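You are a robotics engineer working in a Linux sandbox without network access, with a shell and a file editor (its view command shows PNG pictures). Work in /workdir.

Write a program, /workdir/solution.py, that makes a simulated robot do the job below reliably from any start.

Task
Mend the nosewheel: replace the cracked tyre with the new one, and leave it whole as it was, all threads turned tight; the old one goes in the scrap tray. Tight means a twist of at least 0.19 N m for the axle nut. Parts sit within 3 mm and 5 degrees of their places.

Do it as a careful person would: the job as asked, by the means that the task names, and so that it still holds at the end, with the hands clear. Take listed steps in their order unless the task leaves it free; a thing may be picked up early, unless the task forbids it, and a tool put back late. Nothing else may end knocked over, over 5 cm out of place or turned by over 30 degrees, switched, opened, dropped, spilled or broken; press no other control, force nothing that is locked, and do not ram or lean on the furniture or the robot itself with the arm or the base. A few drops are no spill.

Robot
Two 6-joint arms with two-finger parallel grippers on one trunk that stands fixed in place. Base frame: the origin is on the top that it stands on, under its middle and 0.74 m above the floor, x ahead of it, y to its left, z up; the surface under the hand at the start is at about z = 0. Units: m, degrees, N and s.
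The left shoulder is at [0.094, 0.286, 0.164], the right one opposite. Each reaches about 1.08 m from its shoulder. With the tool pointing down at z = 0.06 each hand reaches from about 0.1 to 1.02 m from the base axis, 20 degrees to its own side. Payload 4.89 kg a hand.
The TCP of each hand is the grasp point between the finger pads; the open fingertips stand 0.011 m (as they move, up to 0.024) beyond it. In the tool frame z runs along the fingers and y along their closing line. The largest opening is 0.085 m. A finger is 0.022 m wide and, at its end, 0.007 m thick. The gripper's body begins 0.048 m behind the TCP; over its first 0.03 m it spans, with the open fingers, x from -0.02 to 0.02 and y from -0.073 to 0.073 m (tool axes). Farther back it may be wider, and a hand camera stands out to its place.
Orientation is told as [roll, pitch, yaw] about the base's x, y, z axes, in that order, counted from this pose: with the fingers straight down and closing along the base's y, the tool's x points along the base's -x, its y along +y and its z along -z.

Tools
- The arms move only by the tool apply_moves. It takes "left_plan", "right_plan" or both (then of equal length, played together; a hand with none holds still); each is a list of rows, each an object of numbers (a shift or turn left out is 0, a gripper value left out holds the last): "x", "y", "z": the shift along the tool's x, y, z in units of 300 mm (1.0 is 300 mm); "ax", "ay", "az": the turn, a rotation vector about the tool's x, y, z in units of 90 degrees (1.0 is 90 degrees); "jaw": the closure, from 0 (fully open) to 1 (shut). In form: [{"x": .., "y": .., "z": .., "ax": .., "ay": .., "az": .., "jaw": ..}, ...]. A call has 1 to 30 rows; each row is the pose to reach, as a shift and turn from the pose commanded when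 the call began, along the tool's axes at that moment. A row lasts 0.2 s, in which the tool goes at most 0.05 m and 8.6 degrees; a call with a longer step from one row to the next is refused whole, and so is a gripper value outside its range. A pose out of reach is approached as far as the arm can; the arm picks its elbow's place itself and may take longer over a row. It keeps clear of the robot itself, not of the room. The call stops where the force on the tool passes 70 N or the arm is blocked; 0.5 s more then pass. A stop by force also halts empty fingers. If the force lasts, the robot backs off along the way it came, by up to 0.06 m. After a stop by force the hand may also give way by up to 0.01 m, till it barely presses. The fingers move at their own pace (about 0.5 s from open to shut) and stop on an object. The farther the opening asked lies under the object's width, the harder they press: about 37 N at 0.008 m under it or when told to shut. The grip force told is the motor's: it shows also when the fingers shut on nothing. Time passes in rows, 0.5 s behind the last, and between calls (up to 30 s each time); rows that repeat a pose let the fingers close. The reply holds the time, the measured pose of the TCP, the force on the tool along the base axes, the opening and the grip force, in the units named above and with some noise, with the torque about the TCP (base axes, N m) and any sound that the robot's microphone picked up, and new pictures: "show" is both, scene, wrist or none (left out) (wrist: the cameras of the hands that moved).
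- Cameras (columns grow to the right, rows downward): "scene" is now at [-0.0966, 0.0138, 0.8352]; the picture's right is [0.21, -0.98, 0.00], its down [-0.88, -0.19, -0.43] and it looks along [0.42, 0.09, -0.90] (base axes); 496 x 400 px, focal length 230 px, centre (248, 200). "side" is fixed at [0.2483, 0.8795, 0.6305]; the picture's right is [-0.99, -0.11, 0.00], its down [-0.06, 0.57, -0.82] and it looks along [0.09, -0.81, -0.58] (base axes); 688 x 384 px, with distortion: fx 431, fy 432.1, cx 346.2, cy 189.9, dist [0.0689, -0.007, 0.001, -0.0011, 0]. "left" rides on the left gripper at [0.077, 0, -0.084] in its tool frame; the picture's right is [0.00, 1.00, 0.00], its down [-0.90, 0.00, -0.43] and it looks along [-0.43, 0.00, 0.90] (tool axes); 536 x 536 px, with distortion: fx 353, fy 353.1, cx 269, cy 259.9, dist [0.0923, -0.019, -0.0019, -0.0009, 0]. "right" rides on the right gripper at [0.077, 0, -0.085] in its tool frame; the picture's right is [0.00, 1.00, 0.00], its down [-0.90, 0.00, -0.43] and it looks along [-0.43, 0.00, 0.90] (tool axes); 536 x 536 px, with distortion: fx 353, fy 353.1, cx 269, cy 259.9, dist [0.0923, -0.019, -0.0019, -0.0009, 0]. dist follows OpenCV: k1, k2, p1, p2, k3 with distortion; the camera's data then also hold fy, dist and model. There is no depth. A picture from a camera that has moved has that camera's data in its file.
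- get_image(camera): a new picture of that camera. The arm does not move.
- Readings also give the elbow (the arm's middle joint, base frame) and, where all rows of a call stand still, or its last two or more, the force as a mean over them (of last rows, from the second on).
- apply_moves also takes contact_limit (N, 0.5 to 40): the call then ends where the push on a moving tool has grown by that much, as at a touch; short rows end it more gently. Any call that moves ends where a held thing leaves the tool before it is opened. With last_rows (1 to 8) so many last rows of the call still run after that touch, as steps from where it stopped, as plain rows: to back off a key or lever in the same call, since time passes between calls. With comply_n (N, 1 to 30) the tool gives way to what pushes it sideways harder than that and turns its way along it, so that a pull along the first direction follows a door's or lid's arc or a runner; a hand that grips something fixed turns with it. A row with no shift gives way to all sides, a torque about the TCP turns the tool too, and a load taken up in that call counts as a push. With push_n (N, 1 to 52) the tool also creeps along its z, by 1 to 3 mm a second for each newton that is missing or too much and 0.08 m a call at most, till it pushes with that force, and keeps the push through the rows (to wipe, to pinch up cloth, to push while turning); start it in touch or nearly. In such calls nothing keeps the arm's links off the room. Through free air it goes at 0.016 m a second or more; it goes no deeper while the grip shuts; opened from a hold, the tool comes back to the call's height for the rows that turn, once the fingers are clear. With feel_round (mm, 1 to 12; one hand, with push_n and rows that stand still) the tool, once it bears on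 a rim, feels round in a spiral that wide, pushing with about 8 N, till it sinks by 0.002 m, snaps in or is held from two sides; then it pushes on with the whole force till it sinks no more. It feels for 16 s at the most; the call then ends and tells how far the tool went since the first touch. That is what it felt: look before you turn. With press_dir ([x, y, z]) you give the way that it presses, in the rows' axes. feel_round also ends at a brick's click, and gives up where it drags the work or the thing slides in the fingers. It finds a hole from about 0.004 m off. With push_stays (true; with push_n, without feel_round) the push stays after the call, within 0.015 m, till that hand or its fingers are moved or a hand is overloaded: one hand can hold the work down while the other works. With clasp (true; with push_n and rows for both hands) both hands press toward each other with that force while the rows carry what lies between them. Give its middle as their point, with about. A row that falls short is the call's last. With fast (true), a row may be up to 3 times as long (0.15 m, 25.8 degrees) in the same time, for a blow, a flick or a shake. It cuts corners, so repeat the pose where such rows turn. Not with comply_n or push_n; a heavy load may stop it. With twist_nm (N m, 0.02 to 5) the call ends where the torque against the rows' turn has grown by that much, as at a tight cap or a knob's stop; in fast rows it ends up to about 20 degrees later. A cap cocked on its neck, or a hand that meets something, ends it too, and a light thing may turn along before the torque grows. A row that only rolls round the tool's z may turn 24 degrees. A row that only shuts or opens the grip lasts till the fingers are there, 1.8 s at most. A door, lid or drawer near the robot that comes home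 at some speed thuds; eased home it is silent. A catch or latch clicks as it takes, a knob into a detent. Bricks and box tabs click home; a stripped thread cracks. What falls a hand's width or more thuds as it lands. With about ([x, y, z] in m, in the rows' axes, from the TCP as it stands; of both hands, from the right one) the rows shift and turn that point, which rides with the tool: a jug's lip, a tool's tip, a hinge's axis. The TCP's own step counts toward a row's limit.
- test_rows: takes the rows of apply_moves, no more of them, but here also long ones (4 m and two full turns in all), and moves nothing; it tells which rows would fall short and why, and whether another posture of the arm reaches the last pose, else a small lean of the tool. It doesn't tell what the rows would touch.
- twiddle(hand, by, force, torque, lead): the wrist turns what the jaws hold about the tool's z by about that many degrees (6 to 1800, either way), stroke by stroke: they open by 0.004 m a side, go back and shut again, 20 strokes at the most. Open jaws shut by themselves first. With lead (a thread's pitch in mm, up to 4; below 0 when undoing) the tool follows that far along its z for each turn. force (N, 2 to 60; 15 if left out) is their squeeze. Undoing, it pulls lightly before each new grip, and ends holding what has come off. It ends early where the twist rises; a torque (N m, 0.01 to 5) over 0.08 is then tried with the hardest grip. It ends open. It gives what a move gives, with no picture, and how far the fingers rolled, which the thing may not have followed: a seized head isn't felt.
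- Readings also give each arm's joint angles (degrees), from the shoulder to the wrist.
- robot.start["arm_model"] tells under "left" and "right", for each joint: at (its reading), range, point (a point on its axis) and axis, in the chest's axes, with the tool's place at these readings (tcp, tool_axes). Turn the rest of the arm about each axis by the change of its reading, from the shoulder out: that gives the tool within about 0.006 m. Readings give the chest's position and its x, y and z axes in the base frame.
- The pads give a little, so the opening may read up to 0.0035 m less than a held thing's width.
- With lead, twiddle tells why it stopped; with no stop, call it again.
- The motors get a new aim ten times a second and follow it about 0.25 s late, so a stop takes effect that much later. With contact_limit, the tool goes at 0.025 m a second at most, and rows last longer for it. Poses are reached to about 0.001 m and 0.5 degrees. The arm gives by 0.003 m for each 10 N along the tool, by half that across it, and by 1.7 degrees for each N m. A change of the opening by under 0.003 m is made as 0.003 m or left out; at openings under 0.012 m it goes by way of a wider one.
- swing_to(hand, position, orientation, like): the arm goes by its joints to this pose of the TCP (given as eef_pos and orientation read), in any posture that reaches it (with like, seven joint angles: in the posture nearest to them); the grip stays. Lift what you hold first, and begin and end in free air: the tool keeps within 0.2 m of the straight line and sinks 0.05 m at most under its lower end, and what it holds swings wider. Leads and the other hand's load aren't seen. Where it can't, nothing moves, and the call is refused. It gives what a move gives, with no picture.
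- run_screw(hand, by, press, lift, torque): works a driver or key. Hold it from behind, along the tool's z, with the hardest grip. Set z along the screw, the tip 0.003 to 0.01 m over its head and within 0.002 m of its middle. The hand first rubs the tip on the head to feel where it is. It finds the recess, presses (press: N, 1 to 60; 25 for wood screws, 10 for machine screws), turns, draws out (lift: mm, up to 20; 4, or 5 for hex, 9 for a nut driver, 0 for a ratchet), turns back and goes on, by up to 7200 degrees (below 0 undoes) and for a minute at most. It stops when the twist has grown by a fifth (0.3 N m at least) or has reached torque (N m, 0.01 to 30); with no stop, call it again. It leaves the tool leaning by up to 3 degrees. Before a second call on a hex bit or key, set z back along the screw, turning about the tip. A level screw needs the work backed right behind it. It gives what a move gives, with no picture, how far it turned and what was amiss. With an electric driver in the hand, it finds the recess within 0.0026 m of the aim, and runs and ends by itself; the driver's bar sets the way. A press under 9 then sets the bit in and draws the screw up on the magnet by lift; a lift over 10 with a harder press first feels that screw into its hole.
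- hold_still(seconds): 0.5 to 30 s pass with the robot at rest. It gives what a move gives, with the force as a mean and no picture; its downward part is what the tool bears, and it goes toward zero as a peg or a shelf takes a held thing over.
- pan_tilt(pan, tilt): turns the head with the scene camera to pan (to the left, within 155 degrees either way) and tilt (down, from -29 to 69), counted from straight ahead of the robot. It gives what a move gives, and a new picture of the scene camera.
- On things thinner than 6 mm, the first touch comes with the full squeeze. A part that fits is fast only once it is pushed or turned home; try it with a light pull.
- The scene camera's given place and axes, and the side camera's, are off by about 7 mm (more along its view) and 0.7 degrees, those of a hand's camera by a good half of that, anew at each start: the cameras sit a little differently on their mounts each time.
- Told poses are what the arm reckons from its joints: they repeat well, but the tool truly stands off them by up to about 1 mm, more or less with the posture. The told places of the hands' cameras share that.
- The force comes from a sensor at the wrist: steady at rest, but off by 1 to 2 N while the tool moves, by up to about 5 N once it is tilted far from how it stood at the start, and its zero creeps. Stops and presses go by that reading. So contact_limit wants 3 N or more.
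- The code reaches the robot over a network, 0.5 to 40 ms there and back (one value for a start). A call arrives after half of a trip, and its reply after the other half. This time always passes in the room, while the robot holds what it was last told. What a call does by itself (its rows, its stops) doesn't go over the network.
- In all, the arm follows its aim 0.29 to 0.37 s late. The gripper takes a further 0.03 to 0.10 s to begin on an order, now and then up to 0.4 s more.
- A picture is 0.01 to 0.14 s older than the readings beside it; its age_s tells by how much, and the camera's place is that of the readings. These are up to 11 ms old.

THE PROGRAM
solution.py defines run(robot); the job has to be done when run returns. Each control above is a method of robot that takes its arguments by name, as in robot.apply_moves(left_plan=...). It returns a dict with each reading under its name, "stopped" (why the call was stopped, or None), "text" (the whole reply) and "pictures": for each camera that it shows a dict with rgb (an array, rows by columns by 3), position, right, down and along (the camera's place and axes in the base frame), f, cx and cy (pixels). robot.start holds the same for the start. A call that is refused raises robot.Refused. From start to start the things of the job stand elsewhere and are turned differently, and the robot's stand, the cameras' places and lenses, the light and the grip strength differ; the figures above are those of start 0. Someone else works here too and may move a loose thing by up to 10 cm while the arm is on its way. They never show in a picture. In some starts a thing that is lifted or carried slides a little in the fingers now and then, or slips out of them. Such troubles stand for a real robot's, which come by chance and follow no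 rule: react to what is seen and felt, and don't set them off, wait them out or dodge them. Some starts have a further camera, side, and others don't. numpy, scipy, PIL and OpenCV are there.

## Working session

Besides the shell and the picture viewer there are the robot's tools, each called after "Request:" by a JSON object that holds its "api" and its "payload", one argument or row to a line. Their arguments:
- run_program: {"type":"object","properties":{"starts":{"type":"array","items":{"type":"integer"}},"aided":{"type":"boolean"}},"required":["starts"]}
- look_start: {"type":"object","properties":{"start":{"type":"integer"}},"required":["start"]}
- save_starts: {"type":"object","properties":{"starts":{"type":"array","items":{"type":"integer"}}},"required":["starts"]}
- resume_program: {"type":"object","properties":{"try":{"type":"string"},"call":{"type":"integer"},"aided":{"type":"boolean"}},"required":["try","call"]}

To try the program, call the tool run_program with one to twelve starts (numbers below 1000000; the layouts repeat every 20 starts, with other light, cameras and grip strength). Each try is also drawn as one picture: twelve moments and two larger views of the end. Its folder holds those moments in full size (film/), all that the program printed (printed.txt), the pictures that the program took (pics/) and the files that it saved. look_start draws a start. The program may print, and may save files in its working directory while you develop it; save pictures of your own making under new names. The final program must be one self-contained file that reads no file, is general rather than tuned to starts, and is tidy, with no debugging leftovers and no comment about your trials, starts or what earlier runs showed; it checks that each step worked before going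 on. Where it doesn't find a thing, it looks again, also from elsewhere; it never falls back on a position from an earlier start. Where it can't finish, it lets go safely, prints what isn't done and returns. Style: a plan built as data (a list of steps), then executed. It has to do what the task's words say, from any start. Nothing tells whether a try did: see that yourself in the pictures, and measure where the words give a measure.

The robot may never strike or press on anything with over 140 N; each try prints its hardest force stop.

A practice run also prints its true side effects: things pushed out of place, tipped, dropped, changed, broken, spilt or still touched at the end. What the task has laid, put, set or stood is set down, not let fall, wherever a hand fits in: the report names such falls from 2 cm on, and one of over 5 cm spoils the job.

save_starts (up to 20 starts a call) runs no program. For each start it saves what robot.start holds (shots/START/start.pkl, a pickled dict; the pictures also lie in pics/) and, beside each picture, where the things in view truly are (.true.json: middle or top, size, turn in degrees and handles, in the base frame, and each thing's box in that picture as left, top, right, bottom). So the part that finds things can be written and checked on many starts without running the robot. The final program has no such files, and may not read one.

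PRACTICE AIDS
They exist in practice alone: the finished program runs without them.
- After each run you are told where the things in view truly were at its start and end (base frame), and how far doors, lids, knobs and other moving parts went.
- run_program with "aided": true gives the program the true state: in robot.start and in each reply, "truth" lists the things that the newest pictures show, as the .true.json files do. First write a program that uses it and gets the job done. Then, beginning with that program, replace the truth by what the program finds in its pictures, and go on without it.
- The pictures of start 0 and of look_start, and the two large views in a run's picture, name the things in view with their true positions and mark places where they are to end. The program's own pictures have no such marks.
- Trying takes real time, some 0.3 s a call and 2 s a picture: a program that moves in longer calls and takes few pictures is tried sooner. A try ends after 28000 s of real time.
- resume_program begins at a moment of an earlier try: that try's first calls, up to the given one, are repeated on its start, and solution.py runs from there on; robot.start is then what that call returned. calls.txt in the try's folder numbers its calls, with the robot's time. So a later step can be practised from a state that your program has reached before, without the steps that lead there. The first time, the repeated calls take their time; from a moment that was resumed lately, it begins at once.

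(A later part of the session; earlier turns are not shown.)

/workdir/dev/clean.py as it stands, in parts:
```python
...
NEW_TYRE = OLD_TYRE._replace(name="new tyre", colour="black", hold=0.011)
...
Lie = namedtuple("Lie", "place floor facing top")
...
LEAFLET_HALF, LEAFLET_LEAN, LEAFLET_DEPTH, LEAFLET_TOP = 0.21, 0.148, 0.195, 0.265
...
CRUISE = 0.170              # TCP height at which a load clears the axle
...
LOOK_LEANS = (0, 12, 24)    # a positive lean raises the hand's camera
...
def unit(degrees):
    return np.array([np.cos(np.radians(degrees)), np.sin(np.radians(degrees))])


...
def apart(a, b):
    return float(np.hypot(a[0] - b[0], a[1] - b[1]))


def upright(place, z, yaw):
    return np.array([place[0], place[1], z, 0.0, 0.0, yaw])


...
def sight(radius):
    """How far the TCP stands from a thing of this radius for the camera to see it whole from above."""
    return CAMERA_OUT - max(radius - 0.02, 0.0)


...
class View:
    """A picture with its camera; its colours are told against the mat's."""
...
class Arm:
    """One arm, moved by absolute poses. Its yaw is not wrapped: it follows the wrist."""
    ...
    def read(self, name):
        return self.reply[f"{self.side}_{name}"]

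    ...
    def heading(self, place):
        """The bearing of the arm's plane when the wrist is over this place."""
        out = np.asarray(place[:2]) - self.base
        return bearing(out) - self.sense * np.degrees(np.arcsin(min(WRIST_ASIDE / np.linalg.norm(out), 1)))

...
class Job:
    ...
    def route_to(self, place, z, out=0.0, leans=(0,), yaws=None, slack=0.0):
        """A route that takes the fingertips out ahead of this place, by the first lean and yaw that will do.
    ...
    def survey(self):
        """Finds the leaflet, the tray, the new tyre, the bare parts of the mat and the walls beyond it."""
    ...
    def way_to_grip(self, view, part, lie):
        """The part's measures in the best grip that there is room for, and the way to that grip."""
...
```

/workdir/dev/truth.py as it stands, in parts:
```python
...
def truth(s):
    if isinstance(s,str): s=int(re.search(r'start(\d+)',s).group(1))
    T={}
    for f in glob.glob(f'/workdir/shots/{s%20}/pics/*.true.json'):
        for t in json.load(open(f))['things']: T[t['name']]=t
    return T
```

Request:
{"api": "run_program", "payload": {
  "starts": [2000,2001,2002,2003,2004,2005,2006,2007,2008,2009,2010,2011]
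}}

```text
start 2000: the program ran to its end; ended at 592 s after 386 calls; force stops 0; side effects: none; picture: runs/029_start2000/film.png
truly, at the start (base frame, m): tyre middle [0.316, 0.383, 0.014], turned 31.0 degrees; outer rim middle [0.24, 0.18, 0.07], turned -90.0 degrees; axle nut middle [0.24, 0.18, 0.099], turned -90.0 degrees; axle cap middle [0.24, 0.18, 0.113], turned -90.0 degrees; cracked tyre middle [0.24, 0.18, 0.057], turned -90.0 degrees; scrap tray top [0.27, -0.17, 0.004], turned -90.0 degrees; leaflet middle [0.589, 0.102, 0.133], turned -108.0 degrees; duct tape middle [0.69, 0.63, 0.024], turned -78.0 degrees
truly, at the end (base frame, m): tyre middle [0.24, 0.18, 0.057], turned 30.0 degrees; outer rim middle [0.24, 0.18, 0.07], turned -76.0 degrees; axle nut middle [0.24, 0.18, 0.099], turned -109.0 degrees; axle cap middle [0.24, 0.18, 0.113], turned -90.0 degrees; cracked tyre middle [0.27, -0.174, 0.018], turned -95.0 degrees; scrap tray top [0.27, -0.17, 0.004], turned -90.0 degrees; scrap tray middle [0.27, -0.17, 0.015], turned -90.0 degrees
The nosewheel is mended.

start 2001: the program ran to its end; ended at 582 s after 374 calls; force stops 0; side effects: none; picture: runs/029_start2001/film.png
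truly, at the start (base frame, m): tyre middle [0.255, 0.4, 0.014], turned -91.0 degrees; outer rim middle [0.24, 0.18, 0.07], turned -90.0 degrees; axle nut middle [0.24, 0.18, 0.099], turned -90.0 degrees; axle cap middle [0.24, 0.18, 0.113], turned -90.0 degrees; cracked tyre middle [0.24, 0.18, 0.057], turned -90.0 degrees; scrap tray top [0.27, -0.17, 0.004], turned -90.0 degrees; leaflet middle [0.551, 0.153, 0.133], turned -96.0 degrees; scrap tray middle [0.27, -0.17, 0.015], turned -90.0 degrees
truly, at the end (base frame, m): tyre middle [0.24, 0.18, 0.057], turned -97.0 degrees; outer rim middle [0.24, 0.18, 0.07], turned -119.0 degrees; axle nut middle [0.24, 0.18, 0.099], turned -14.0 degrees; axle cap middle [0.24, 0.18, 0.113], turned -92.0 degrees; cracked tyre middle [0.271, -0.17, 0.018], turned -94.0 degrees; scrap tray top [0.27, -0.17, 0.004], turned -90.0 degrees; scrap tray middle [0.27, -0.17, 0.015], turned -90.0 degrees
The nosewheel is mended.

start 2002: the program ran to its end; ended at 663 s after 445 calls; force stops 0; side effects: none; picture: runs/029_start2002/film.png
truly, at the start (base frame, m): tyre middle [0.156, 0.201, 0.014], turned -95.0 degrees; outer rim middle [0.24, -0.02, 0.07], turned -90.0 degrees; axle nut middle [0.24, -0.02, 0.099], turned -90.0 degrees; axle cap middle [0.24, -0.02, 0.113], turned -90.0 degrees; cracked tyre middle [0.24, -0.02, 0.057], turned -90.0 degrees; leaflet middle [0.569, -0.19, 0.133], turned -79.0 degrees; stubby screwdriver middle [0.69, -0.66, 0.017], turned -110.0 degrees; scrap tray middle [0.27, -0.37, 0.015], turned -90.0 degrees
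truly, at the end (base frame, m): tyre middle [0.241, -0.021, 0.057], turned -101.0 degrees; outer rim middle [0.24, -0.02, 0.07], turned -60.0 degrees; axle nut middle [0.24, -0.02, 0.099], turned -34.0 degrees; axle cap middle [0.24, -0.02, 0.113], turned -120.0 degrees; cracked tyre middle [0.272, -0.369, 0.018], turned -163.0 degrees; scrap tray top [0.272, -0.367, 0.004], turned -90.0 degrees; leaflet middle [0.569, -0.19, 0.133], turned -79.0 degrees
While trying to fit the new tyre: stopped in row 2 (right hand): the held thing left the tool; the commanded pose is now the measured one.
The nosewheel is mended.

start 2003: the program ran to its end; ended at 591 s after 377 calls; force stops 0; side effects: none; picture: runs/029_start2003/film.png
truly, at the start (base frame, m): tyre middle [0.367, 0.219, 0.014], turned -69.0 degrees; outer rim middle [0.24, 0.23, 0.07], turned -90.0 degrees; axle nut middle [0.24, 0.23, 0.099], turned -90.0 degrees; axle cap middle [0.24, 0.23, 0.113], turned -90.0 degrees; cracked tyre middle [0.24, 0.23, 0.057], turned -90.0 degrees; scrap tray top [0.27, -0.12, 0.004], turned -90.0 degrees; leaflet middle [0.587, 0.084, 0.133], turned -92.0 degrees
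truly, at the end (base frame, m): tyre middle [0.24, 0.23, 0.057], turned -75.0 degrees; outer rim middle [0.24, 0.23, 0.07], turned -75.0 degrees; axle nut middle [0.24, 0.23, 0.099], turned -43.0 degrees; axle cap middle [0.24, 0.23, 0.113], turned 165.0 degrees; cracked tyre middle [0.271, -0.121, 0.018], turned -90.0 degrees; scrap tray top [0.27, -0.12, 0.004], turned -90.0 degrees; scrap tray middle [0.27, -0.12, 0.015], turned -90.0 degrees
The nosewheel is mended.

start 2004: the program ran to its end; ended at 658 s after 425 calls; force stops 0; side effects: none; picture: runs/029_start2004/film.png
truly, at the start (base frame, m): tyre middle [0.292, 0.189, 0.014], turned 9.0 degrees; outer rim middle [0.19, 0.13, 0.07], turned -90.0 degrees; axle spacer middle [0.19, 0.13, 0.089], turned -90.0 degrees; axle nut middle [0.19, 0.13, 0.099], turned -90.0 degrees; axle cap middle [0.19, 0.13, 0.113], turned -90.0 degrees; cracked tyre middle [0.19, 0.13, 0.057], turned -90.0 degrees; scrap tray top [0.22, -0.22, 0.004], turned -90.0 degrees; leaflet middle [0.517, -0.069, 0.133], turned -81.0 degrees; duct tape middle [0.64, 0.58, 0.024], turned -78.0 degrees
truly, at the end (base frame, m): tyre middle [0.19, 0.131, 0.057], turned 15.0 degrees; outer rim middle [0.19, 0.13, 0.07], turned -141.0 degrees; axle spacer middle [0.19, 0.13, 0.089], turned -119.0 degrees; axle nut middle [0.19, 0.13, 0.099], turned -11.0 degrees; axle cap middle [0.19, 0.13, 0.113], turned -147.0 degrees; cracked tyre middle [0.22, -0.22, 0.018], turned -89.0 degrees; scrap tray top [0.22, -0.22, 0.004], turned -90.0 degrees; scrap tray middle [0.22, -0.22, 0.015], turned -90.0 degrees; leaflet middle [0.517, -0.069, 0.133], turned -81.0 degrees
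While trying to lift the outer rim off: stopped in row 5 (right hand): the held thing left the tool; the commanded pose is now the measured one.
While trying to screw the nut on tight: stopped in row 3 (right hand): the held thing left the tool; the commanded pose is now the measured one.
The nosewheel is mended.

start 2005: the program ran to its end; ended at 670 s after 467 calls; force stops 0; side effects: none; picture: runs/029_start2005/film.png
truly, at the start (base frame, m): tyre middle [0.112, 0.262, 0.014], turned 124.0 degrees; outer rim middle [0.24, 0.23, 0.07], turned -90.0 degrees; axle spacer middle [0.24, 0.23, 0.089], turned -90.0 degrees; axle nut middle [0.24, 0.23, 0.099], turned -90.0 degrees; axle cap middle [0.24, 0.23, 0.113], turned -90.0 degrees; cracked tyre middle [0.24, 0.23, 0.057], turned -90.0 degrees; scrap tray top [0.27, -0.12, 0.004], turned -90.0 degrees; leaflet middle [0.511, 0.25, 0.133], turned -93.0 degrees; duct tape middle [0.69, 0.68, 0.024], turned -78.0 degrees; scrap tray middle [0.27, -0.12, 0.015], turned -90.0 degrees
truly, at the end (base frame, m): tyre middle [0.239, 0.23, 0.057], turned 128.0 degrees; outer rim middle [0.24, 0.23, 0.071], turned -45.0 degrees; axle spacer middle [0.402, 0.153, 0.009], turned 176.0 degrees; axle nut middle [0.274, 0.34, 0.005], turned 3.0 degrees; axle cap middle [0.355, 0.24, 0.008], turned -68.0 degrees; cracked tyre middle [0.272, -0.12, 0.018], turned -90.0 degrees; scrap tray top [0.27, -0.12, 0.004], turned -90.0 degrees; scrap tray middle [0.27, -0.12, 0.015], turned -90.0 degrees
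While trying to fit the spacer: stopped in row 4 (right hand): the held thing left the tool; the commanded pose is now the measured one.
While trying to fit the spacer: the spacer is not in sight.
While trying to fit the spacer: the spacer is not in sight.
While trying to fit the spacer: the spacer is not in sight.
While trying to fit the spacer: the spacer is not in sight.
While trying to fit the spacer: the spacer is not in sight.
Not done: fit the spacer; screw the nut on tight; press the cap on

start 2006: the program ran to its end; ended at 596 s after 377 calls; force stops 0; side effects: none; picture: runs/029_start2006/film.png
truly, at the start (base frame, m): tyre middle [0.215, 0.325, 0.014], turned 142.0 degrees; outer rim middle [0.24, 0.18, 0.07], turned -90.0 degrees; axle nut middle [0.24, 0.18, 0.099], turned -90.0 degrees; axle cap middle [0.24, 0.18, 0.113], turned -90.0 degrees; cracked tyre middle [0.24, 0.18, 0.057], turned -90.0 degrees; scrap tray top [0.27, -0.17, 0.004], turned -90.0 degrees; leaflet middle [0.538, 0.014, 0.133], turned -93.0 degrees
truly, at the end (base frame, m): tyre middle [0.239, 0.18, 0.057], turned 135.0 degrees; outer rim middle [0.24, 0.18, 0.07], turned -60.0 degrees; axle nut middle [0.24, 0.18, 0.099], turned -77.0 degrees; axle cap middle [0.24, 0.18, 0.113], turned -91.0 degrees; cracked tyre middle [0.27, -0.171, 0.018], turned -95.0 degrees; scrap tray top [0.27, -0.17, 0.004], turned -90.0 degrees; scrap tray middle [0.27, -0.17, 0.015], turned -90.0 degrees
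The nosewheel is mended.

start 2007: the program ran to its end; ended at 685 s after 446 calls; force stops 0; side effects: none; picture: runs/029_start2007/film.png
truly, at the start (base frame, m): tyre middle [0.18, 0.288, 0.014], turned 14.0 degrees; outer rim middle [0.24, 0.08, 0.07], turned -90.0 degrees; axle nut middle [0.24, 0.08, 0.099], turned -90.0 degrees; axle cap middle [0.24, 0.08, 0.113], turned -90.0 degrees; cracked tyre middle [0.24, 0.08, 0.057], turned -90.0 degrees; scrap tray top [0.27, -0.27, 0.004], turned -90.0 degrees; leaflet middle [0.557, -0.115, 0.133], turned -102.0 degrees; stubby screwdriver middle [0.69, -0.56, 0.017], turned -110.0 degrees
truly, at the end (base frame, m): tyre middle [0.24, 0.08, 0.057], turned 14.0 degrees; outer rim middle [0.24, 0.08, 0.07], turned -91.0 degrees; axle spacer middle [0.24, 0.08, 0.089], turned -105.0 degrees; axle nut middle [0.24, 0.08, 0.099], turned -20.0 degrees; axle cap middle [0.24, 0.08, 0.113], turned -172.0 degrees; cracked tyre middle [0.273, -0.27, 0.018], turned -96.0 degrees; scrap tray top [0.27, -0.27, 0.004], turned -90.0 degrees; scrap tray middle [0.27, -0.27, 0.015], turned -90.0 degrees; leaflet middle [0.557, -0.115, 0.133], turned -102.0 degrees
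While trying to screw the nut on tight: the fingers did not close on the nut.
While trying to press the cap on: stopped in row 3 (right hand): the held thing left the tool; the commanded pose is now the measured one.
The nosewheel is mended.

start 2008: the program ran to its end; ended at 647 s after 403 calls; force stops 0; side effects: none; picture: runs/029_start2008/film.png
truly, at the start (base frame, m): tyre middle [0.276, 0.341, 0.014], turned 62.0 degrees; outer rim middle [0.24, 0.18, 0.07], turned -90.0 degrees; axle nut middle [0.24, 0.18, 0.099], turned -90.0 degrees; axle cap middle [0.24, 0.18, 0.113], turned -90.0 degrees; cracked tyre middle [0.24, 0.18, 0.057], turned -90.0 degrees; scrap tray top [0.27, -0.17, 0.004], turned -90.0 degrees; leaflet middle [0.519, -0.007, 0.133], turned -77.0 degrees
truly, at the end (base frame, m): tyre middle [0.24, 0.18, 0.057], turned 58.0 degrees; outer rim middle [0.24, 0.18, 0.07], turned -116.0 degrees; axle nut middle [0.24, 0.18, 0.099], turned -28.0 degrees; axle cap middle [0.24, 0.18, 0.113], turned 91.0 degrees; cracked tyre middle [0.27, -0.171, 0.018], turned -95.0 degrees; scrap tray top [0.27, -0.17, 0.004], turned -90.0 degrees; scrap tray middle [0.27, -0.17, 0.015], turned -90.0 degrees
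While trying to fit the outer rim: the fingers did not close on the outer rim.
The nosewheel is mended.

start 2009: the program ran to its end; ended at 618 s after 385 calls; force stops 0; side effects: none; picture: runs/029_start2009/film.png
truly, at the start (base frame, m): tyre middle [0.372, 0.411, 0.014], turned -157.0 degrees; outer rim middle [0.19, 0.23, 0.07], turned -90.0 degrees; axle nut middle [0.19, 0.23, 0.099], turned -90.0 degrees; axle cap middle [0.19, 0.23, 0.113], turned -90.0 degrees; cracked tyre middle [0.19, 0.23, 0.057], turned -90.0 degrees; scrap tray top [0.22, -0.12, 0.004], turned -90.0 degrees; leaflet middle [0.478, 0.018, 0.133], turned -92.0 degrees; duct tape middle [0.64, 0.68, 0.024], turned -78.0 degrees
truly, at the end (base frame, m): tyre middle [0.19, 0.23, 0.057], turned -150.0 degrees; outer rim middle [0.19, 0.23, 0.07], turned -74.0 degrees; axle nut middle [0.19, 0.23, 0.099], turned -54.0 degrees; axle cap middle [0.19, 0.23, 0.113], turned -87.0 degrees; cracked tyre middle [0.222, -0.124, 0.018], turned -89.0 degrees; scrap tray top [0.22, -0.12, 0.004], turned -90.0 degrees
The nosewheel is mended.

start 2010: the program ran to its end; ended at 349 s after 246 calls; force stops 0; side effects: none; picture: runs/029_start2010/film.png
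truly, at the start (base frame, m): tyre middle [0.477, 0.29, 0.014], turned 143.0 degrees; outer rim middle [0.24, 0.18, 0.07], turned -90.0 degrees; axle nut middle [0.24, 0.18, 0.099], turned -90.0 degrees; axle cap middle [0.24, 0.18, 0.113], turned -90.0 degrees; cracked tyre middle [0.24, 0.18, 0.057], turned -90.0 degrees; scrap tray top [0.27, -0.17, 0.004], turned -90.0 degrees; leaflet middle [0.526, -0.025, 0.133], turned -75.0 degrees
truly, at the end (base frame, m): inner rim middle [0.24, 0.18, 0.049], turned -90.0 degrees; tyre middle [0.53, 0.265, 0.014], turned 144.0 degrees; outer rim middle [0.156, 0.095, 0.014], turned -86.0 degrees; axle spacer middle [0.335, 0.115, 0.005], turned 64.0 degrees; axle nut middle [0.305, 0.275, 0.005], turned -7.0 degrees; axle cap middle [0.235, 0.295, 0.008], turned -71.0 degrees; cracked tyre middle [0.27, -0.171, 0.018], turned -96.0 degrees; scrap tray top [0.27, -0.17, 0.004], turned -90.0 degrees; scrap tray middle [0.27, -0.17, 0.015], turned -90.0 degrees
While trying to fit the new tyre: the new tyre is not in the hand.
While trying to fit the new tyre: the hand has no room to take the new tyre.
While trying to fit the new tyre: the hand has no room to take the new tyre.
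While trying to fit the new tyre: the hand has no room to take the new tyre.
While trying to fit the new tyre: the hand has no room to take the new tyre.
While trying to fit the new tyre: the hand has no room to take the new tyre.
Not done: fit the new tyre; fit the outer rim; fit the spacer; screw the nut on tight; press the cap on

start 2011: the program ran to its end; ended at 587 s after 379 calls; force stops 0; side effects: none; picture: runs/029_start2011/film.png
truly, at the start (base frame, m): tyre middle [0.353, 0.258, 0.014], turned 9.0 degrees; outer rim middle [0.24, 0.08, 0.07], turned -90.0 degrees; axle nut middle [0.24, 0.08, 0.099], turned -90.0 degrees; axle cap middle [0.24, 0.08, 0.113], turned -90.0 degrees; cracked tyre middle [0.24, 0.08, 0.057], turned -90.0 degrees; scrap tray top [0.27, -0.27, 0.004], turned -90.0 degrees; leaflet middle [0.534, -0.094, 0.133], turned -96.0 degrees; stubby screwdriver middle [0.69, -0.56, 0.017], turned -110.0 degrees; scrap tray middle [0.27, -0.27, 0.015], turned -90.0 degrees
truly, at the end (base frame, m): tyre middle [0.24, 0.08, 0.057], turned 8.0 degrees; outer rim middle [0.24, 0.08, 0.07], turned -75.0 degrees; axle spacer middle [0.24, 0.08, 0.089], turned -93.0 degrees; axle nut middle [0.24, 0.08, 0.099], turned -57.0 degrees; axle cap middle [0.24, 0.08, 0.113], turned -60.0 degrees; cracked tyre middle [0.273, -0.272, 0.018], turned -97.0 degrees; scrap tray top [0.27, -0.27, 0.004], turned -90.0 degrees; scrap tray middle [0.27, -0.27, 0.015], turned -90.0 degrees; leaflet middle [0.534, -0.094, 0.133], turned -96.0 degrees
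The nosewheel is mended.
```

View /workdir/runs/029_start2005/film.png

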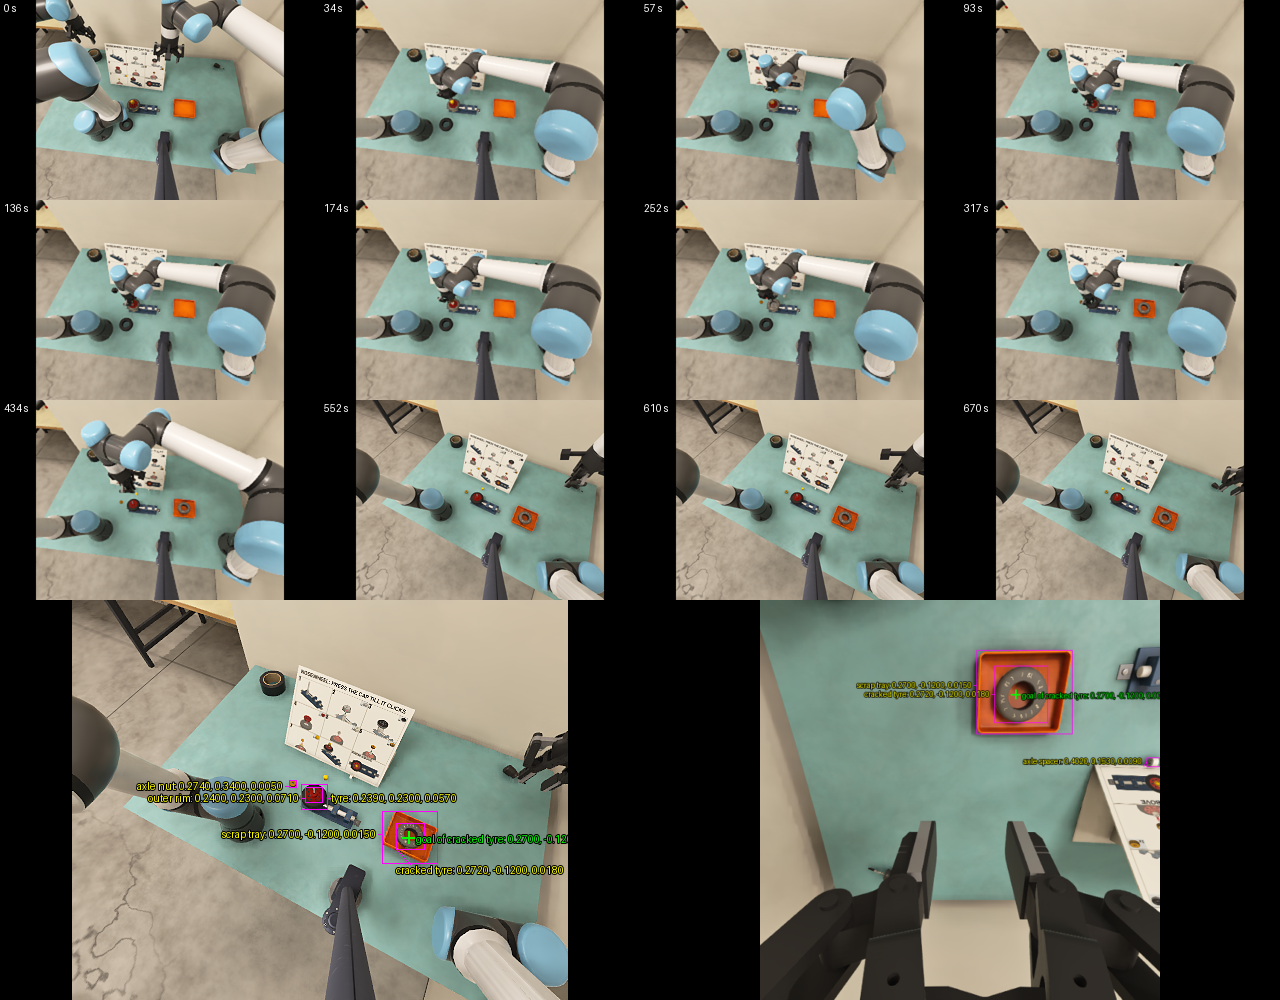

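View /workdir/runs/029_start2010/film.png

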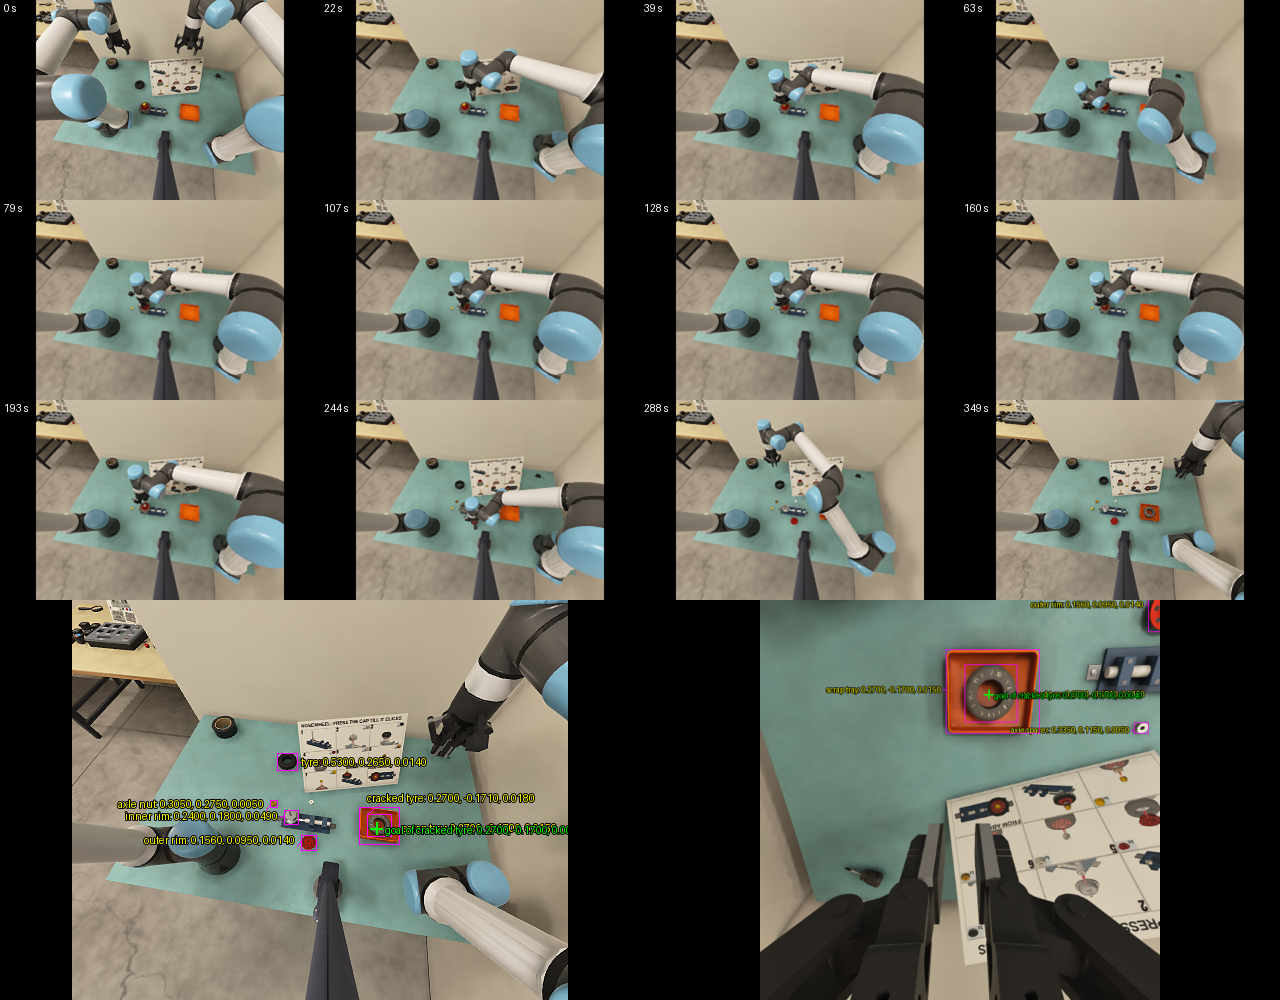

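```bash
cd /workdir && ls runs/029_start2005 runs/029_start2005/pics | head -120; ls runs/029_start2010/pics | tail -30; cat dev/debug.py; cat dev/mont.py; cat dev/x_drop.py; ls dev
```

```text
runs/029_start2005:
calls.txt
film
film.png
pics
printed.txt
solution.py

runs/029_start2005/pics:
000_left.json
000_left.png
000_right.json
000_right.png
000_scene.json
000_scene.png
000_side.json
000_side.png
013_right.json
013_right.png
017_right.json
017_right.png
020_right.json
020_right.png
024_right.json
024_right.png
027_right.json
027_right.png
031_right.json
031_right.png
034_right.json
034_right.png
193_right.json
193_right.png
201_right.json
201_right.png
205_right.json
205_right.png
216_right.json
216_right.png
220_right.json
220_right.png
223_right.json
223_right.png
226_right.json
226_right.png
229_right.json
229_right.png
233_right.json
233_right.png
241_right.json
241_right.png
255_right.json
255_right.png
258_right.json
258_right.png
288_right.json
288_right.png
308_right.json
308_right.png
311_right.json
311_right.png
315_right.json
315_right.png
319_right.json
319_right.png
322_right.json
322_right.png
325_right.json
325_right.png
328_right.json
328_right.png
331_right.json
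331_right.png
334_right.json
334_right.png
339_right.json
339_right.png
343_right.json
343_right.png
344_scene.json
344_scene.png
354_right.json
354_right.png
357_right.json
357_right.png
360_right.json
360_right.png
364_right.json
364_right.png
367_right.json
367_right.png
370_right.json
370_right.png
373_right.json
373_right.png
376_right.json
376_right.png
380_right.json
380_right.png
385_right.json
385_right.png
386_scene.json
386_scene.png
396_right.json
396_right.png
399_right.json
399_right.png
402_right.json
402_right.png
405_right.json
405_right.png
408_right.json
408_right.png
412_right.json
412_right.png
415_right.json
415_right.png
418_right.json
418_right.png
422_right.json
234_right.json
234_right.png
235_right.json
235_right.png
239_right.json
239_right.png
242_right.json
242_right.png
245_right.json
245_right.png
248_right.json
248_right.png
253_right.json
253_right.png
256_right.json
256_right.png
260_right.json
260_right.png
263_right.json
263_right.png
267_right.json
267_right.png
270_right.json
270_right.png
275_right.json
275_right.png
278_right.json
278_right.png
284_right.json
284_right.png


# ======== development wrapper
import time as _time, traceback as _tb
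_LOG = open('log.txt', 'w')
def _log(*a):
    print(*a, file=_LOG, flush=True)
def _f(v, n=1):
    return ' '.join(f'{x:.{n}f}' for x in v)
class _Proxy:
    def __init__(s, r):
        s._r = r; s.start = r.start; s.Refused = r.Refused; s.n = 0; s.pics = 0
    def __getattr__(s, name):
        def call(**kw):
            s.n += 1
            try: l = getattr(s._r, name)(**kw)
            except s.Refused as e:
                _log(f'   #{s.n} {name} REFUSED {e}'); raise
            if name == 'test_rows':
                if 'short' in l['text']: _log(f'   #{s.n} test', l['text'][:150])
                return l
            if name in ('get_image', 'pan_tilt'):
                s.pics += 1
                T = ['%s[%s]t%s' % (t['name'], _f(np.array(t['centre'])*1e3, 0), t.get('tilt')) for t in l.get('truth') or [] if 'centre' in t and t['name'] not in ('leaflet', 'duct tape')]
                _log(f'   #{s.n} PIC {s.pics}', *T); return l
            h = 'left' if 'left_plan' in kw or kw.get('hand') == 'left' else 'right'
            opt = ' '.join(f'{k[:5]}={v:.3g}' for k, v in kw.items() if isinstance(v, (int, float)))
            ex = [x for x in l['text'].split('\n') if not x.startswith(('t:', 'left_', 'right_', 'chest', 'head pan')) and 'joints allow' not in x and x != l['stopped']]
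            _log(f"   #{s.n} {h[0]} t{l['t']} p[{_f(np.array(l[h+'_eef_pos'])*1e3)}] o[{_f(l[h+'_orientation'])}] F[{_f(l[h+'_force'])}] Mz{l[h+'_moment'][2]} w{l[h+'_opening']*1e3:.1f} g{l[h+'_finger_force']:.0f} {opt}", 'STOP ' + l['stopped'].split(':', 1)[-1][:45] if l['stopped'] else '', ' | '.join(ex))
            return l
        return call
def _show(v):
    if isinstance(v, Part): return v.name
    if isinstance(v, (Arm,)): return v.side
    if isinstance(v, np.ndarray): return '[' + _f(v.ravel()[:3]*1e3) + ']'
    if isinstance(v, float): return f'{v:.4f}'
    if isinstance(v, (list, tuple)): return '(' + ','.join(_show(x) for x in v[:4]) + ')'
    if isinstance(v, (View, Job)) or callable(v): return ''
    return str(v)
def _trace(owner, name, fn):
    def w(*a, **k):
        _log(f'>{name}', *[_show(x) for x in a])
        try: r = fn(*a, **k)
        except Trouble as e:
            _log(f'!{name}', e); raise
        if r is not None: _log(f'<{name}', _show(r))
        return r
    return w
_QUIET = ('floor', 'unmistakable', 'free_places', 'room', 'handy_yaws', 'spot', 'attempt', 'holds', 'check_load', 'clear', 'route', 'route_to', 'travel', 'seat_height', 'overhead_views', 'wide_views', 'withdraw', 'release', 'look_down', '__init__') + tuple(globals().get('_MORE_QUIET', ()))
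_orig = {}
for _n, _fn in list(vars(Job).items()):
    if callable(_fn) and _n not in _QUIET:
        _orig[_fn] = _trace(Job, _n, _fn); setattr(Job, _n, _orig[_fn])
PLAN = [(e[0], _orig.get(e[1], e[1]), *e[2:]) for e in PLAN]
for _n in ('find_lie', 'find_leaflet', 'find_tray', 'find_wheel'):
    globals()[_n] = _trace(None, _n, globals()[_n])
_run = run
def run(robot):
    try: _run(_Proxy(robot))
    except Exception:
        _log(_tb.format_exc()); raise
import sys, cv2, numpy as np
# usage: mont.py out cols scale files...
out, cols, sc = sys.argv[1], int(sys.argv[2]), float(sys.argv[3])
ims=[]
for f in sys.argv[4:]:
    crop=None
    if '@' in f:
        f,c=f.split('@'); crop=[int(x) for x in c.split(',')]
    im=cv2.imread(f)
    if crop: im=im[crop[1]:crop[3],crop[0]:crop[2]]
    im=cv2.resize(im,None,fx=sc,fy=sc,interpolation=cv2.INTER_CUBIC if sc>1 else cv2.INTER_AREA)
    cv2.putText(im,'/'.join(f.split('/')[-2:])[:-4],(3,14),0,0.45,(255,255,0),1)
    ims.append(im)
h=max(i.shape[0] for i in ims); w=max(i.shape[1] for i in ims)
rows=(len(ims)+cols-1)//cols
M=np.zeros((rows*h,cols*w,3),np.uint8)
for k,i in enumerate(ims):
    M[(k//cols)*h:(k//cols)*h+i.shape[0],(k%cols)*w:(k%cols)*w+i.shape[1]]=i
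cv2.imwrite(out,M)


# fault injection: lets each part fall once, at a random moment of its carry
_play = Arm.play
_rng = np.random.default_rng()
_todo = {p.name: [int(_rng.integers(0, 2)), _rng.uniform(0.8, 8.0)] for p in (CAP, NUT, SPACER, RIM)}
if _rng.random() < 0.5:
    _todo[NEW_TYRE.name] = [0, _rng.uniform(0.8, 8.0)]
else:
    _todo[OLD_TYRE.name] = [0, _rng.uniform(0.8, 8.0)]
_state = {'load': None, 't': 0.0}
def _faulty_play(self, poses, opening=None, strict=True, **options):
    load = self.load
    if load is not _state['load']:
        old = _state['load']
        if old is not None and old.name in _todo: _todo[old.name][0] = 0
        _state['load'], _state['t'] = load, 0.0
    if load and load.name in _todo and _todo[load.name][0] == 0 and opening is None and self.level == 0:
        last = self.aim
        for k, pose in enumerate(poses):
            _state['t'] += max(0.2, np.linalg.norm((pose - last)[:3]) / 0.025 * ('contact_limit' in options)); last = pose
            if _state['t'] > _todo[load.name][1]:
                del _todo[load.name]
                rows = self.rows(poses[:k + 2]); plan = rows['right_plan']
                for row in plan[k:]: row['jaw'] = float(1 - (0.02 if load.ring else load.width + 0.0045) / 0.085)
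                self.reply = self.robot.apply_moves(**rows, **options); self.aim = self.pose()
                _log('=== DROP', load.name, round(_state['t'], 1), np.round(self.aim[:3] * 1e3))
                self.grip(load.width if load.ring else 0.0)
                raise Trouble('DROP')
        _state['t'] += 0.6
    return _play(self, poses, opening, strict, **options)
Arm.play = _faulty_play
build.sh
clean.py
col.py
col2.py
col3.py
debug.py
ed.py
kin.py
leaf.py
lg.sh
lib0.py
mont.py
show.sh
tl.py
truth.py
tv.py
x_drop.py
x_lean.py
x_reach.py
x_undo.py
```

```bash
cd /workdir && P=runs/029_start2005/pics; python3 dev/mont.py /tmp/m.png 3 0.8 $P/308_right.png $P/311_right.png $P/315_right.png $P/319_right.png $P/322_right.png $P/325_right.png; sed -n 296,345p runs/029_start2005/calls.txt | cut -c1-150; cat dev/x_reach.py; cat dev/tv.py | head -50; cat $P/308_right.json
```

```text
296 437.1 s apply_moves
297 437.1 s get_image
298 437.8 s test_rows
299 442.5 s apply_moves
300 446.1 s apply_moves
301 446.2 s get_image
302 448.1 s pan_tilt
303 450.5 s apply_moves
304 450.5 s test_rows
305 454.0 s apply_moves
306 456.4 s apply_moves
307 460.5 s apply_moves
308 461.8 s apply_moves
309 462.6 s apply_moves
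310 462.6 s test_rows
311 463.9 s apply_moves
312 463.9 s get_image
313 464.0 s test_rows
314 465.7 s apply_moves
315 465.7 s get_image
316 465.9 s test_rows
317 469.0 s apply_moves
318 469.0 s get_image
319 470.1 s test_rows
320 472.7 s apply_moves
321 472.7 s get_image
322 472.8 s test_rows
323 475.1 s apply_moves
324 475.1 s get_image
325 475.9 s test_rows
326 477.8 s apply_moves
327 477.8 s get_image
328 478.5 s test_rows
329 481.1 s apply_moves
330 481.1 s get_image
331 482.0 s test_rows
332 486.3 s apply_moves
333 486.3 s get_image
334 486.4 s test_rows
335 491.1 s apply_moves
336 494.1 s apply_moves
337 494.1 s get_image
338 494.9 s test_rows
339 499.6 s apply_moves
340 503.3 s apply_moves
341 503.3 s get_image
342 505.0 s pan_tilt
343 506.6 s apply_moves
344 506.7 s test_rows
345 510.1 s apply_moves


def _reach(self):
    arm = self.arm
    arm.load, arm.gap = OLD_TYRE, NARROW
    self.travel(self.route(upright(self.hub, CRUISE, arm.heading(self.hub))))
    for x in (0.17, 0.22, 0.27, 0.32):
        row = []
        for y in (-0.47, -0.42, -0.37, -0.32, -0.27, -0.22):
            way = self.route_to(np.array([x, y]), grip_height(OLD_TYRE, TRAY_FLOOR) - 0.005, leans=GRIP_LEANS)
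            row.append('%5s' % (round(way[-1][4]) if way else '-'))
        print('tray x', x, *row)
    arm.load = None
Job._reach = _reach
PLAN = PLAN[:4] + [('test', Job._reach)]
import sys, glob, pickle, time
sys.path.insert(0,'dev'); from truth import truth
exec(open('src/a_head.py').read()+open('src/b_vision.py').read())
np.set_printoptions(precision=1, suppress=True)
_mr = match_rings
def match_rings(*a):
    global SC
    p, SC = _mr(*a); return p, SC
err = lambda p,t: None if p is None else np.round((p-np.array(t[:2]))*1e3,1)
load = lambda f: View(pickle.load(open(f,'rb'))['pic'])
if 'start' in sys.argv:
  for f in sorted(glob.glob('shots/*/start.pkl')):
    s=int(f.split('/')[1]); T=truth(s); v=View(pickle.load(open(f,'rb'))['pictures']['scene'])
    w=find_wheel(v); a=SC; t=find_tyre(v,NEW_TYRE,BENCH_MIDDLE,BENCH_HALF); tr=find_tray(v)
    print(s,'wheel',err(w,T['outer rim']['centre']),f'{a:.2f}','tyre',err(t,T['tyre']['centre']),f'{SC:.2f}','tray',tr and err(tr[0],T['scrap tray'].get('top') or T['scrap tray']['centre']))
else:
  for d in sorted(glob.glob('runs/012_start*')):
    if '16' in d: continue
    T=truth(d); vs=[load(f'{d}/{n}.pkl') for n in ('scene','sv0','sv1')]
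    t0=time.time(); L=find_leaflet(vs); t=T['leaflet']; b=t['yaw']+90
    print(d,'leaflet',L and (err(L[0],np.array(t['centre'][:2])-0.0965*unit(b)),round(L[1]-b,1)),f'{time.time()-t0:.1f}s')
    for v in vs:
        w=find_wheel(v); a=SC; t=find_tyre(v,NEW_TYRE,BENCH_MIDDLE,BENCH_HALF); tr=find_tray(v)
        print('   wheel',err(w,T['outer rim']['centre']),f'{a:.2f}','tyre',err(t,T['tyre']['centre']),f'{SC:.2f}','tray',tr and (err(tr[0],T['scrap tray'].get('top') or T['scrap tray']['centre']),round(tr[1])))
    print('   ',[err(fit_outline(load(f'{d}/cal{k}.pkl'),RIM,T['outer rim']['centre'],RIM.seat),T['outer rim']['centre']) for k in range(7)])
{"position": [0.2407, 0.2304, 0.2561], "right": [-0.9986, -0.0529, -0.0007], "down": [-0.0481, 0.9029, 0.4272], "along": [-0.0219, 0.4266, -0.9041], "f": 353.0, "cx": 269.0, "cy": 259.9, "fy": 353.1, "dist": [0.0923, -0.019, -0.0019, -0.0009, 0], "model": "radial", "age_s": 0.029}
```

View /tmp/m.png

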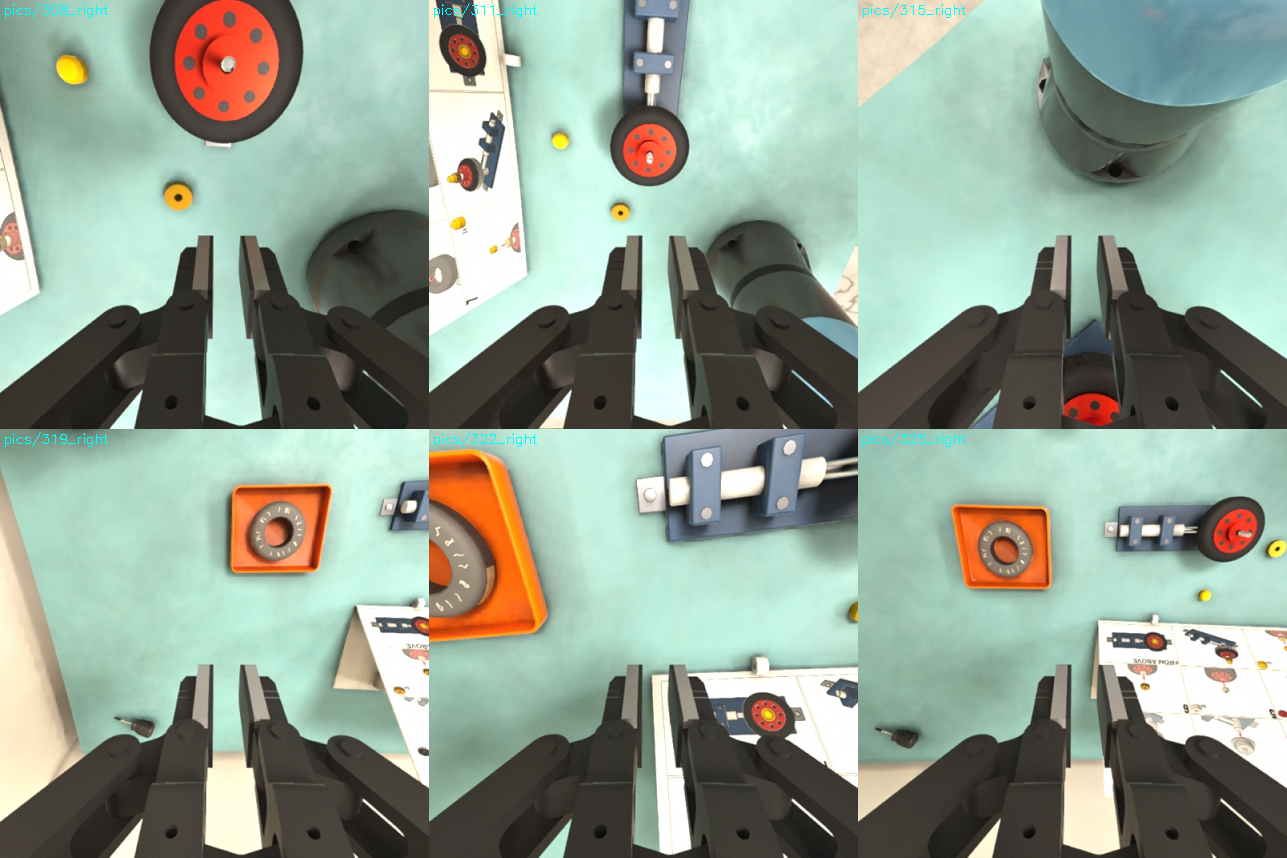

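```bash
cd /workdir && ls runs | awk -F_start '{a[$1]=a[$1]" "$2} END{for(k in a) print k, a[k]}' | sort; ls shots | tr '\n' ' '; cat dev/truth.py; cat dev/ed.py; nproc
```

```text
002  0
003  0
004  0
005  0
006  0
007  0
008  0
009  0
010  0
011  0
012  1 10 12 16 2 5
013  16 17 19 9
015  3 7
016  0 2
017  0
018  0 11 12 13 14 18 2 3 4 6 7 8
019  0 1 10 12 13 15 16 17 18 2 5 9
020  10 12 16 17 19 2 5 9
021  20 22 23 24 26 27 28 31 32 33 34 38
022  40 42 43 44 46 47 48 51 52 56 58 59
023  1000 1001 1002 1003 1004 1005 1006 1007 1008 1009 1010 1011
024  60 61 62 63 64 65 67 69 72 74 76 79
025  1005 1006 1009 1011
026  2
027  66 68 70 71 73 75 77 78 82 92 94 96
028  100 104 105 109 110 112 115 116 117 118 136 98
029  2000 2001 2002 2003 2004 2005 2006 2007 2008 2009 2010 2011
0 1 10 11 12 13 14 15 16 17 18 19 2 3 4 5 500000 500101 500202 500303 500404 500505 500606 500707 500808 500909 501010 501111 501212 501313 501414 501515 501616 501717 501818 501919 6 7 8 9 import json, glob, re
def truth(s):
    if isinstance(s,str): s=int(re.search(r'start(\d+)',s).group(1))
    T={}
    for f in glob.glob(f'/workdir/shots/{s%20}/pics/*.true.json'):
        for t in json.load(open(f))['things']: T[t['name']]=t
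    return T
H='src/a_head.py'; V='src/b_vision.py'; A='src/c_arm.py'; J='src/d_job.py'
def sub(path, old, new):
    s=open(path).read()
    assert s.count(old)==1, (path, old, s.count(old))
    open(path,'w').write(s.replace(old,new))
def cut(path, start, end, new):
    """replace from start up to (not including) end"""
    s=open(path).read()
    assert s.count(start)==1, (path, start, s.count(start))
    i=s.index(start); j=len(s) if end is None else s.index(end, i+1)
    open(path,'w').write(s[:i]+new+s[j:])
2
```

```bash
cd /workdir && cp -r src /tmp/src_v3 && cat > dev/off.py <<'EOF'
import sys, glob, pickle, json, time, os
sys.path.insert(0,'dev'); from truth import truth
from PIL import Image
exec(''.join(open(f).read() for f in sorted(glob.glob(os.environ.get('SRC','src')+'/[a-z]_*.py'))))
def pic(f):
    p=json.load(open(f[:-4]+'.json')); p['rgb']=np.array(Image.open(f).convert('RGB')); return p
def run_of(layout):
    c=[d for d in sorted(glob.glob('runs/02[1-9]_start*')+glob.glob('runs/03*_start*')) if int(d.split('start')[1])%20==layout]
    return c[-1]
class Fake:
    def __init__(s, k): s.start=pickle.load(open(f'shots/{k%20}/start.pkl','rb'))
Arm.reaches=lambda s,p: True
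def job_of(d):
    k=int(d.split('start')[1]); job=Job(Fake(k)); T=truth(k)
    job.hub=np.array(T['outer rim']['centre'][:2])
    views=[View(pic(f)) for f in sorted(glob.glob(d+'/pics/*_right.png'))[1:4]]
    job.overhead_views=lambda st: iter(views)
    job.survey()
    job.arm.aim=upright(job.hub, CRUISE, job.arm.heading(job.hub))
    return job, T
EOF
cat > dev/reachmap.py <<'EOF'
exec(open('dev/off.py').read())
rng=np.random.default_rng(0)
def in_leaflet(job,p,r):
    foot,lean=job.leaflet
    back,across=(p-foot)@unit(lean),abs((p-foot)@unit(lean+90))
    return np.hypot(max(-back,back-LEAFLET_DEPTH,0),max(across-LEAFLET_HALF,0))<r
for k in map(int,sys.argv[1:]):
    job,T=job_of(run_of(k)); p0=np.array(T['tyre']['centre'][:2]); job.mounted=set()
    n=0; bad=[]; t0=time.time()
    for r in (0.06,0.1):
      for a in range(0,360,30):
        p=p0+r*unit(a)
        if in_leaflet(job,p,0.045) or apart(p,job.hub)<0.09 or apart(p,job.left.base)<0.12: continue
        n+=1; job.places[NEW_TYRE.name]=p
        look=job.route_to(p,CRUISE,sight(0.045),LOOK_LEANS)
        try: job.way_to_grip(None,NEW_TYRE,Lie(p,0.0,'up',None)); g=True
        except Trouble: g=False
        if not(look and g): bad.append((np.round(p,2).tolist(),'L'*(not look)+'G'*(not g)))
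    print(k,'tyre',p0,'leaflet',np.round(job.leaflet[0],3),round(job.leaflet[1]),f'{len(bad)}/{n}',bad,f'{time.time()-t0:.0f}s',flush=True)
EOF
(python3 dev/reachmap.py 0 1 2 3 4 5 6 7 8 9 > /tmp/r1.txt 2>&1 & python3 dev/reachmap.py 10 11 12 13 14 15 16 17 18 19 > /tmp/r2.txt 2>&1; wait); cat /tmp/r1.txt /tmp/r2.txt
```

```text
0 tyre [0.316 0.383] leaflet [0.5   0.138] -18 0/24 [] 0s
1 tyre [0.255 0.4  ] leaflet [0.458 0.162] -6 0/22 [] 0s
2 tyre [0.156 0.201] leaflet [ 0.478 -0.212] 12 0/24 [] 0s
3 tyre [0.367 0.219] leaflet [0.494 0.082] -2 0/16 [] 0s
4 tyre [0.292 0.189] leaflet [ 0.424 -0.079] 9 0/17 [] 0s
5 tyre [0.112 0.262] leaflet [0.413 0.258] -2 0/15 [] 0s
6 tyre [0.215 0.325] leaflet [0.444 0.015] -2 0/18 [] 0s
7 tyre [0.18  0.288] leaflet [ 0.461 -0.103] -12 0/22 [] 0s
8 tyre [0.276 0.341] leaflet [ 0.432 -0.029] 12 0/22 [] 0s
9 tyre [0.372 0.411] leaflet [0.382 0.011] -1 0/24 [] 0s
10 tyre [0.477 0.29 ] leaflet [ 0.428 -0.05 ] 15 7/20 [([0.54, 0.29], 'G'), ([0.53, 0.32], 'G'), ([0.48, 0.23], 'G'), ([0.51, 0.24], 'G'), ([0.53, 0.26], 'G'), ([0.58, 0.29], 'G'), ([0.56, 0.34], 'G')] 1s
11 tyre [0.353 0.258] leaflet [ 0.434 -0.079] -6 0/24 [] 0s
12 tyre [0.141 0.267] leaflet [0.352 0.142] -3 0/15 [] 0s
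13 tyre [0.35  0.258] leaflet [0.448 0.114] 2 0/13 [] 0s
14 tyre [0.179 0.266] leaflet [0.364 0.065] 8 0/18 [] 0s
15 tyre [0.274 0.384] leaflet [0.464 0.054] -4 0/23 [] 0s
16 tyre [0.243 0.104] leaflet [0.36  0.136] 6 0/19 [] 0s
17 tyre [0.214 0.463] leaflet [0.412 0.219] -16 2/18 [([0.16, 0.49], 'G'), ([0.16, 0.55], 'G')] 1s
18 tyre [0.226 0.245] leaflet [0.374 0.129] -20 0/22 [] 0s
19 tyre [0.286 0.35 ] leaflet [0.441 0.09 ] -9 0/22 [] 0s
```

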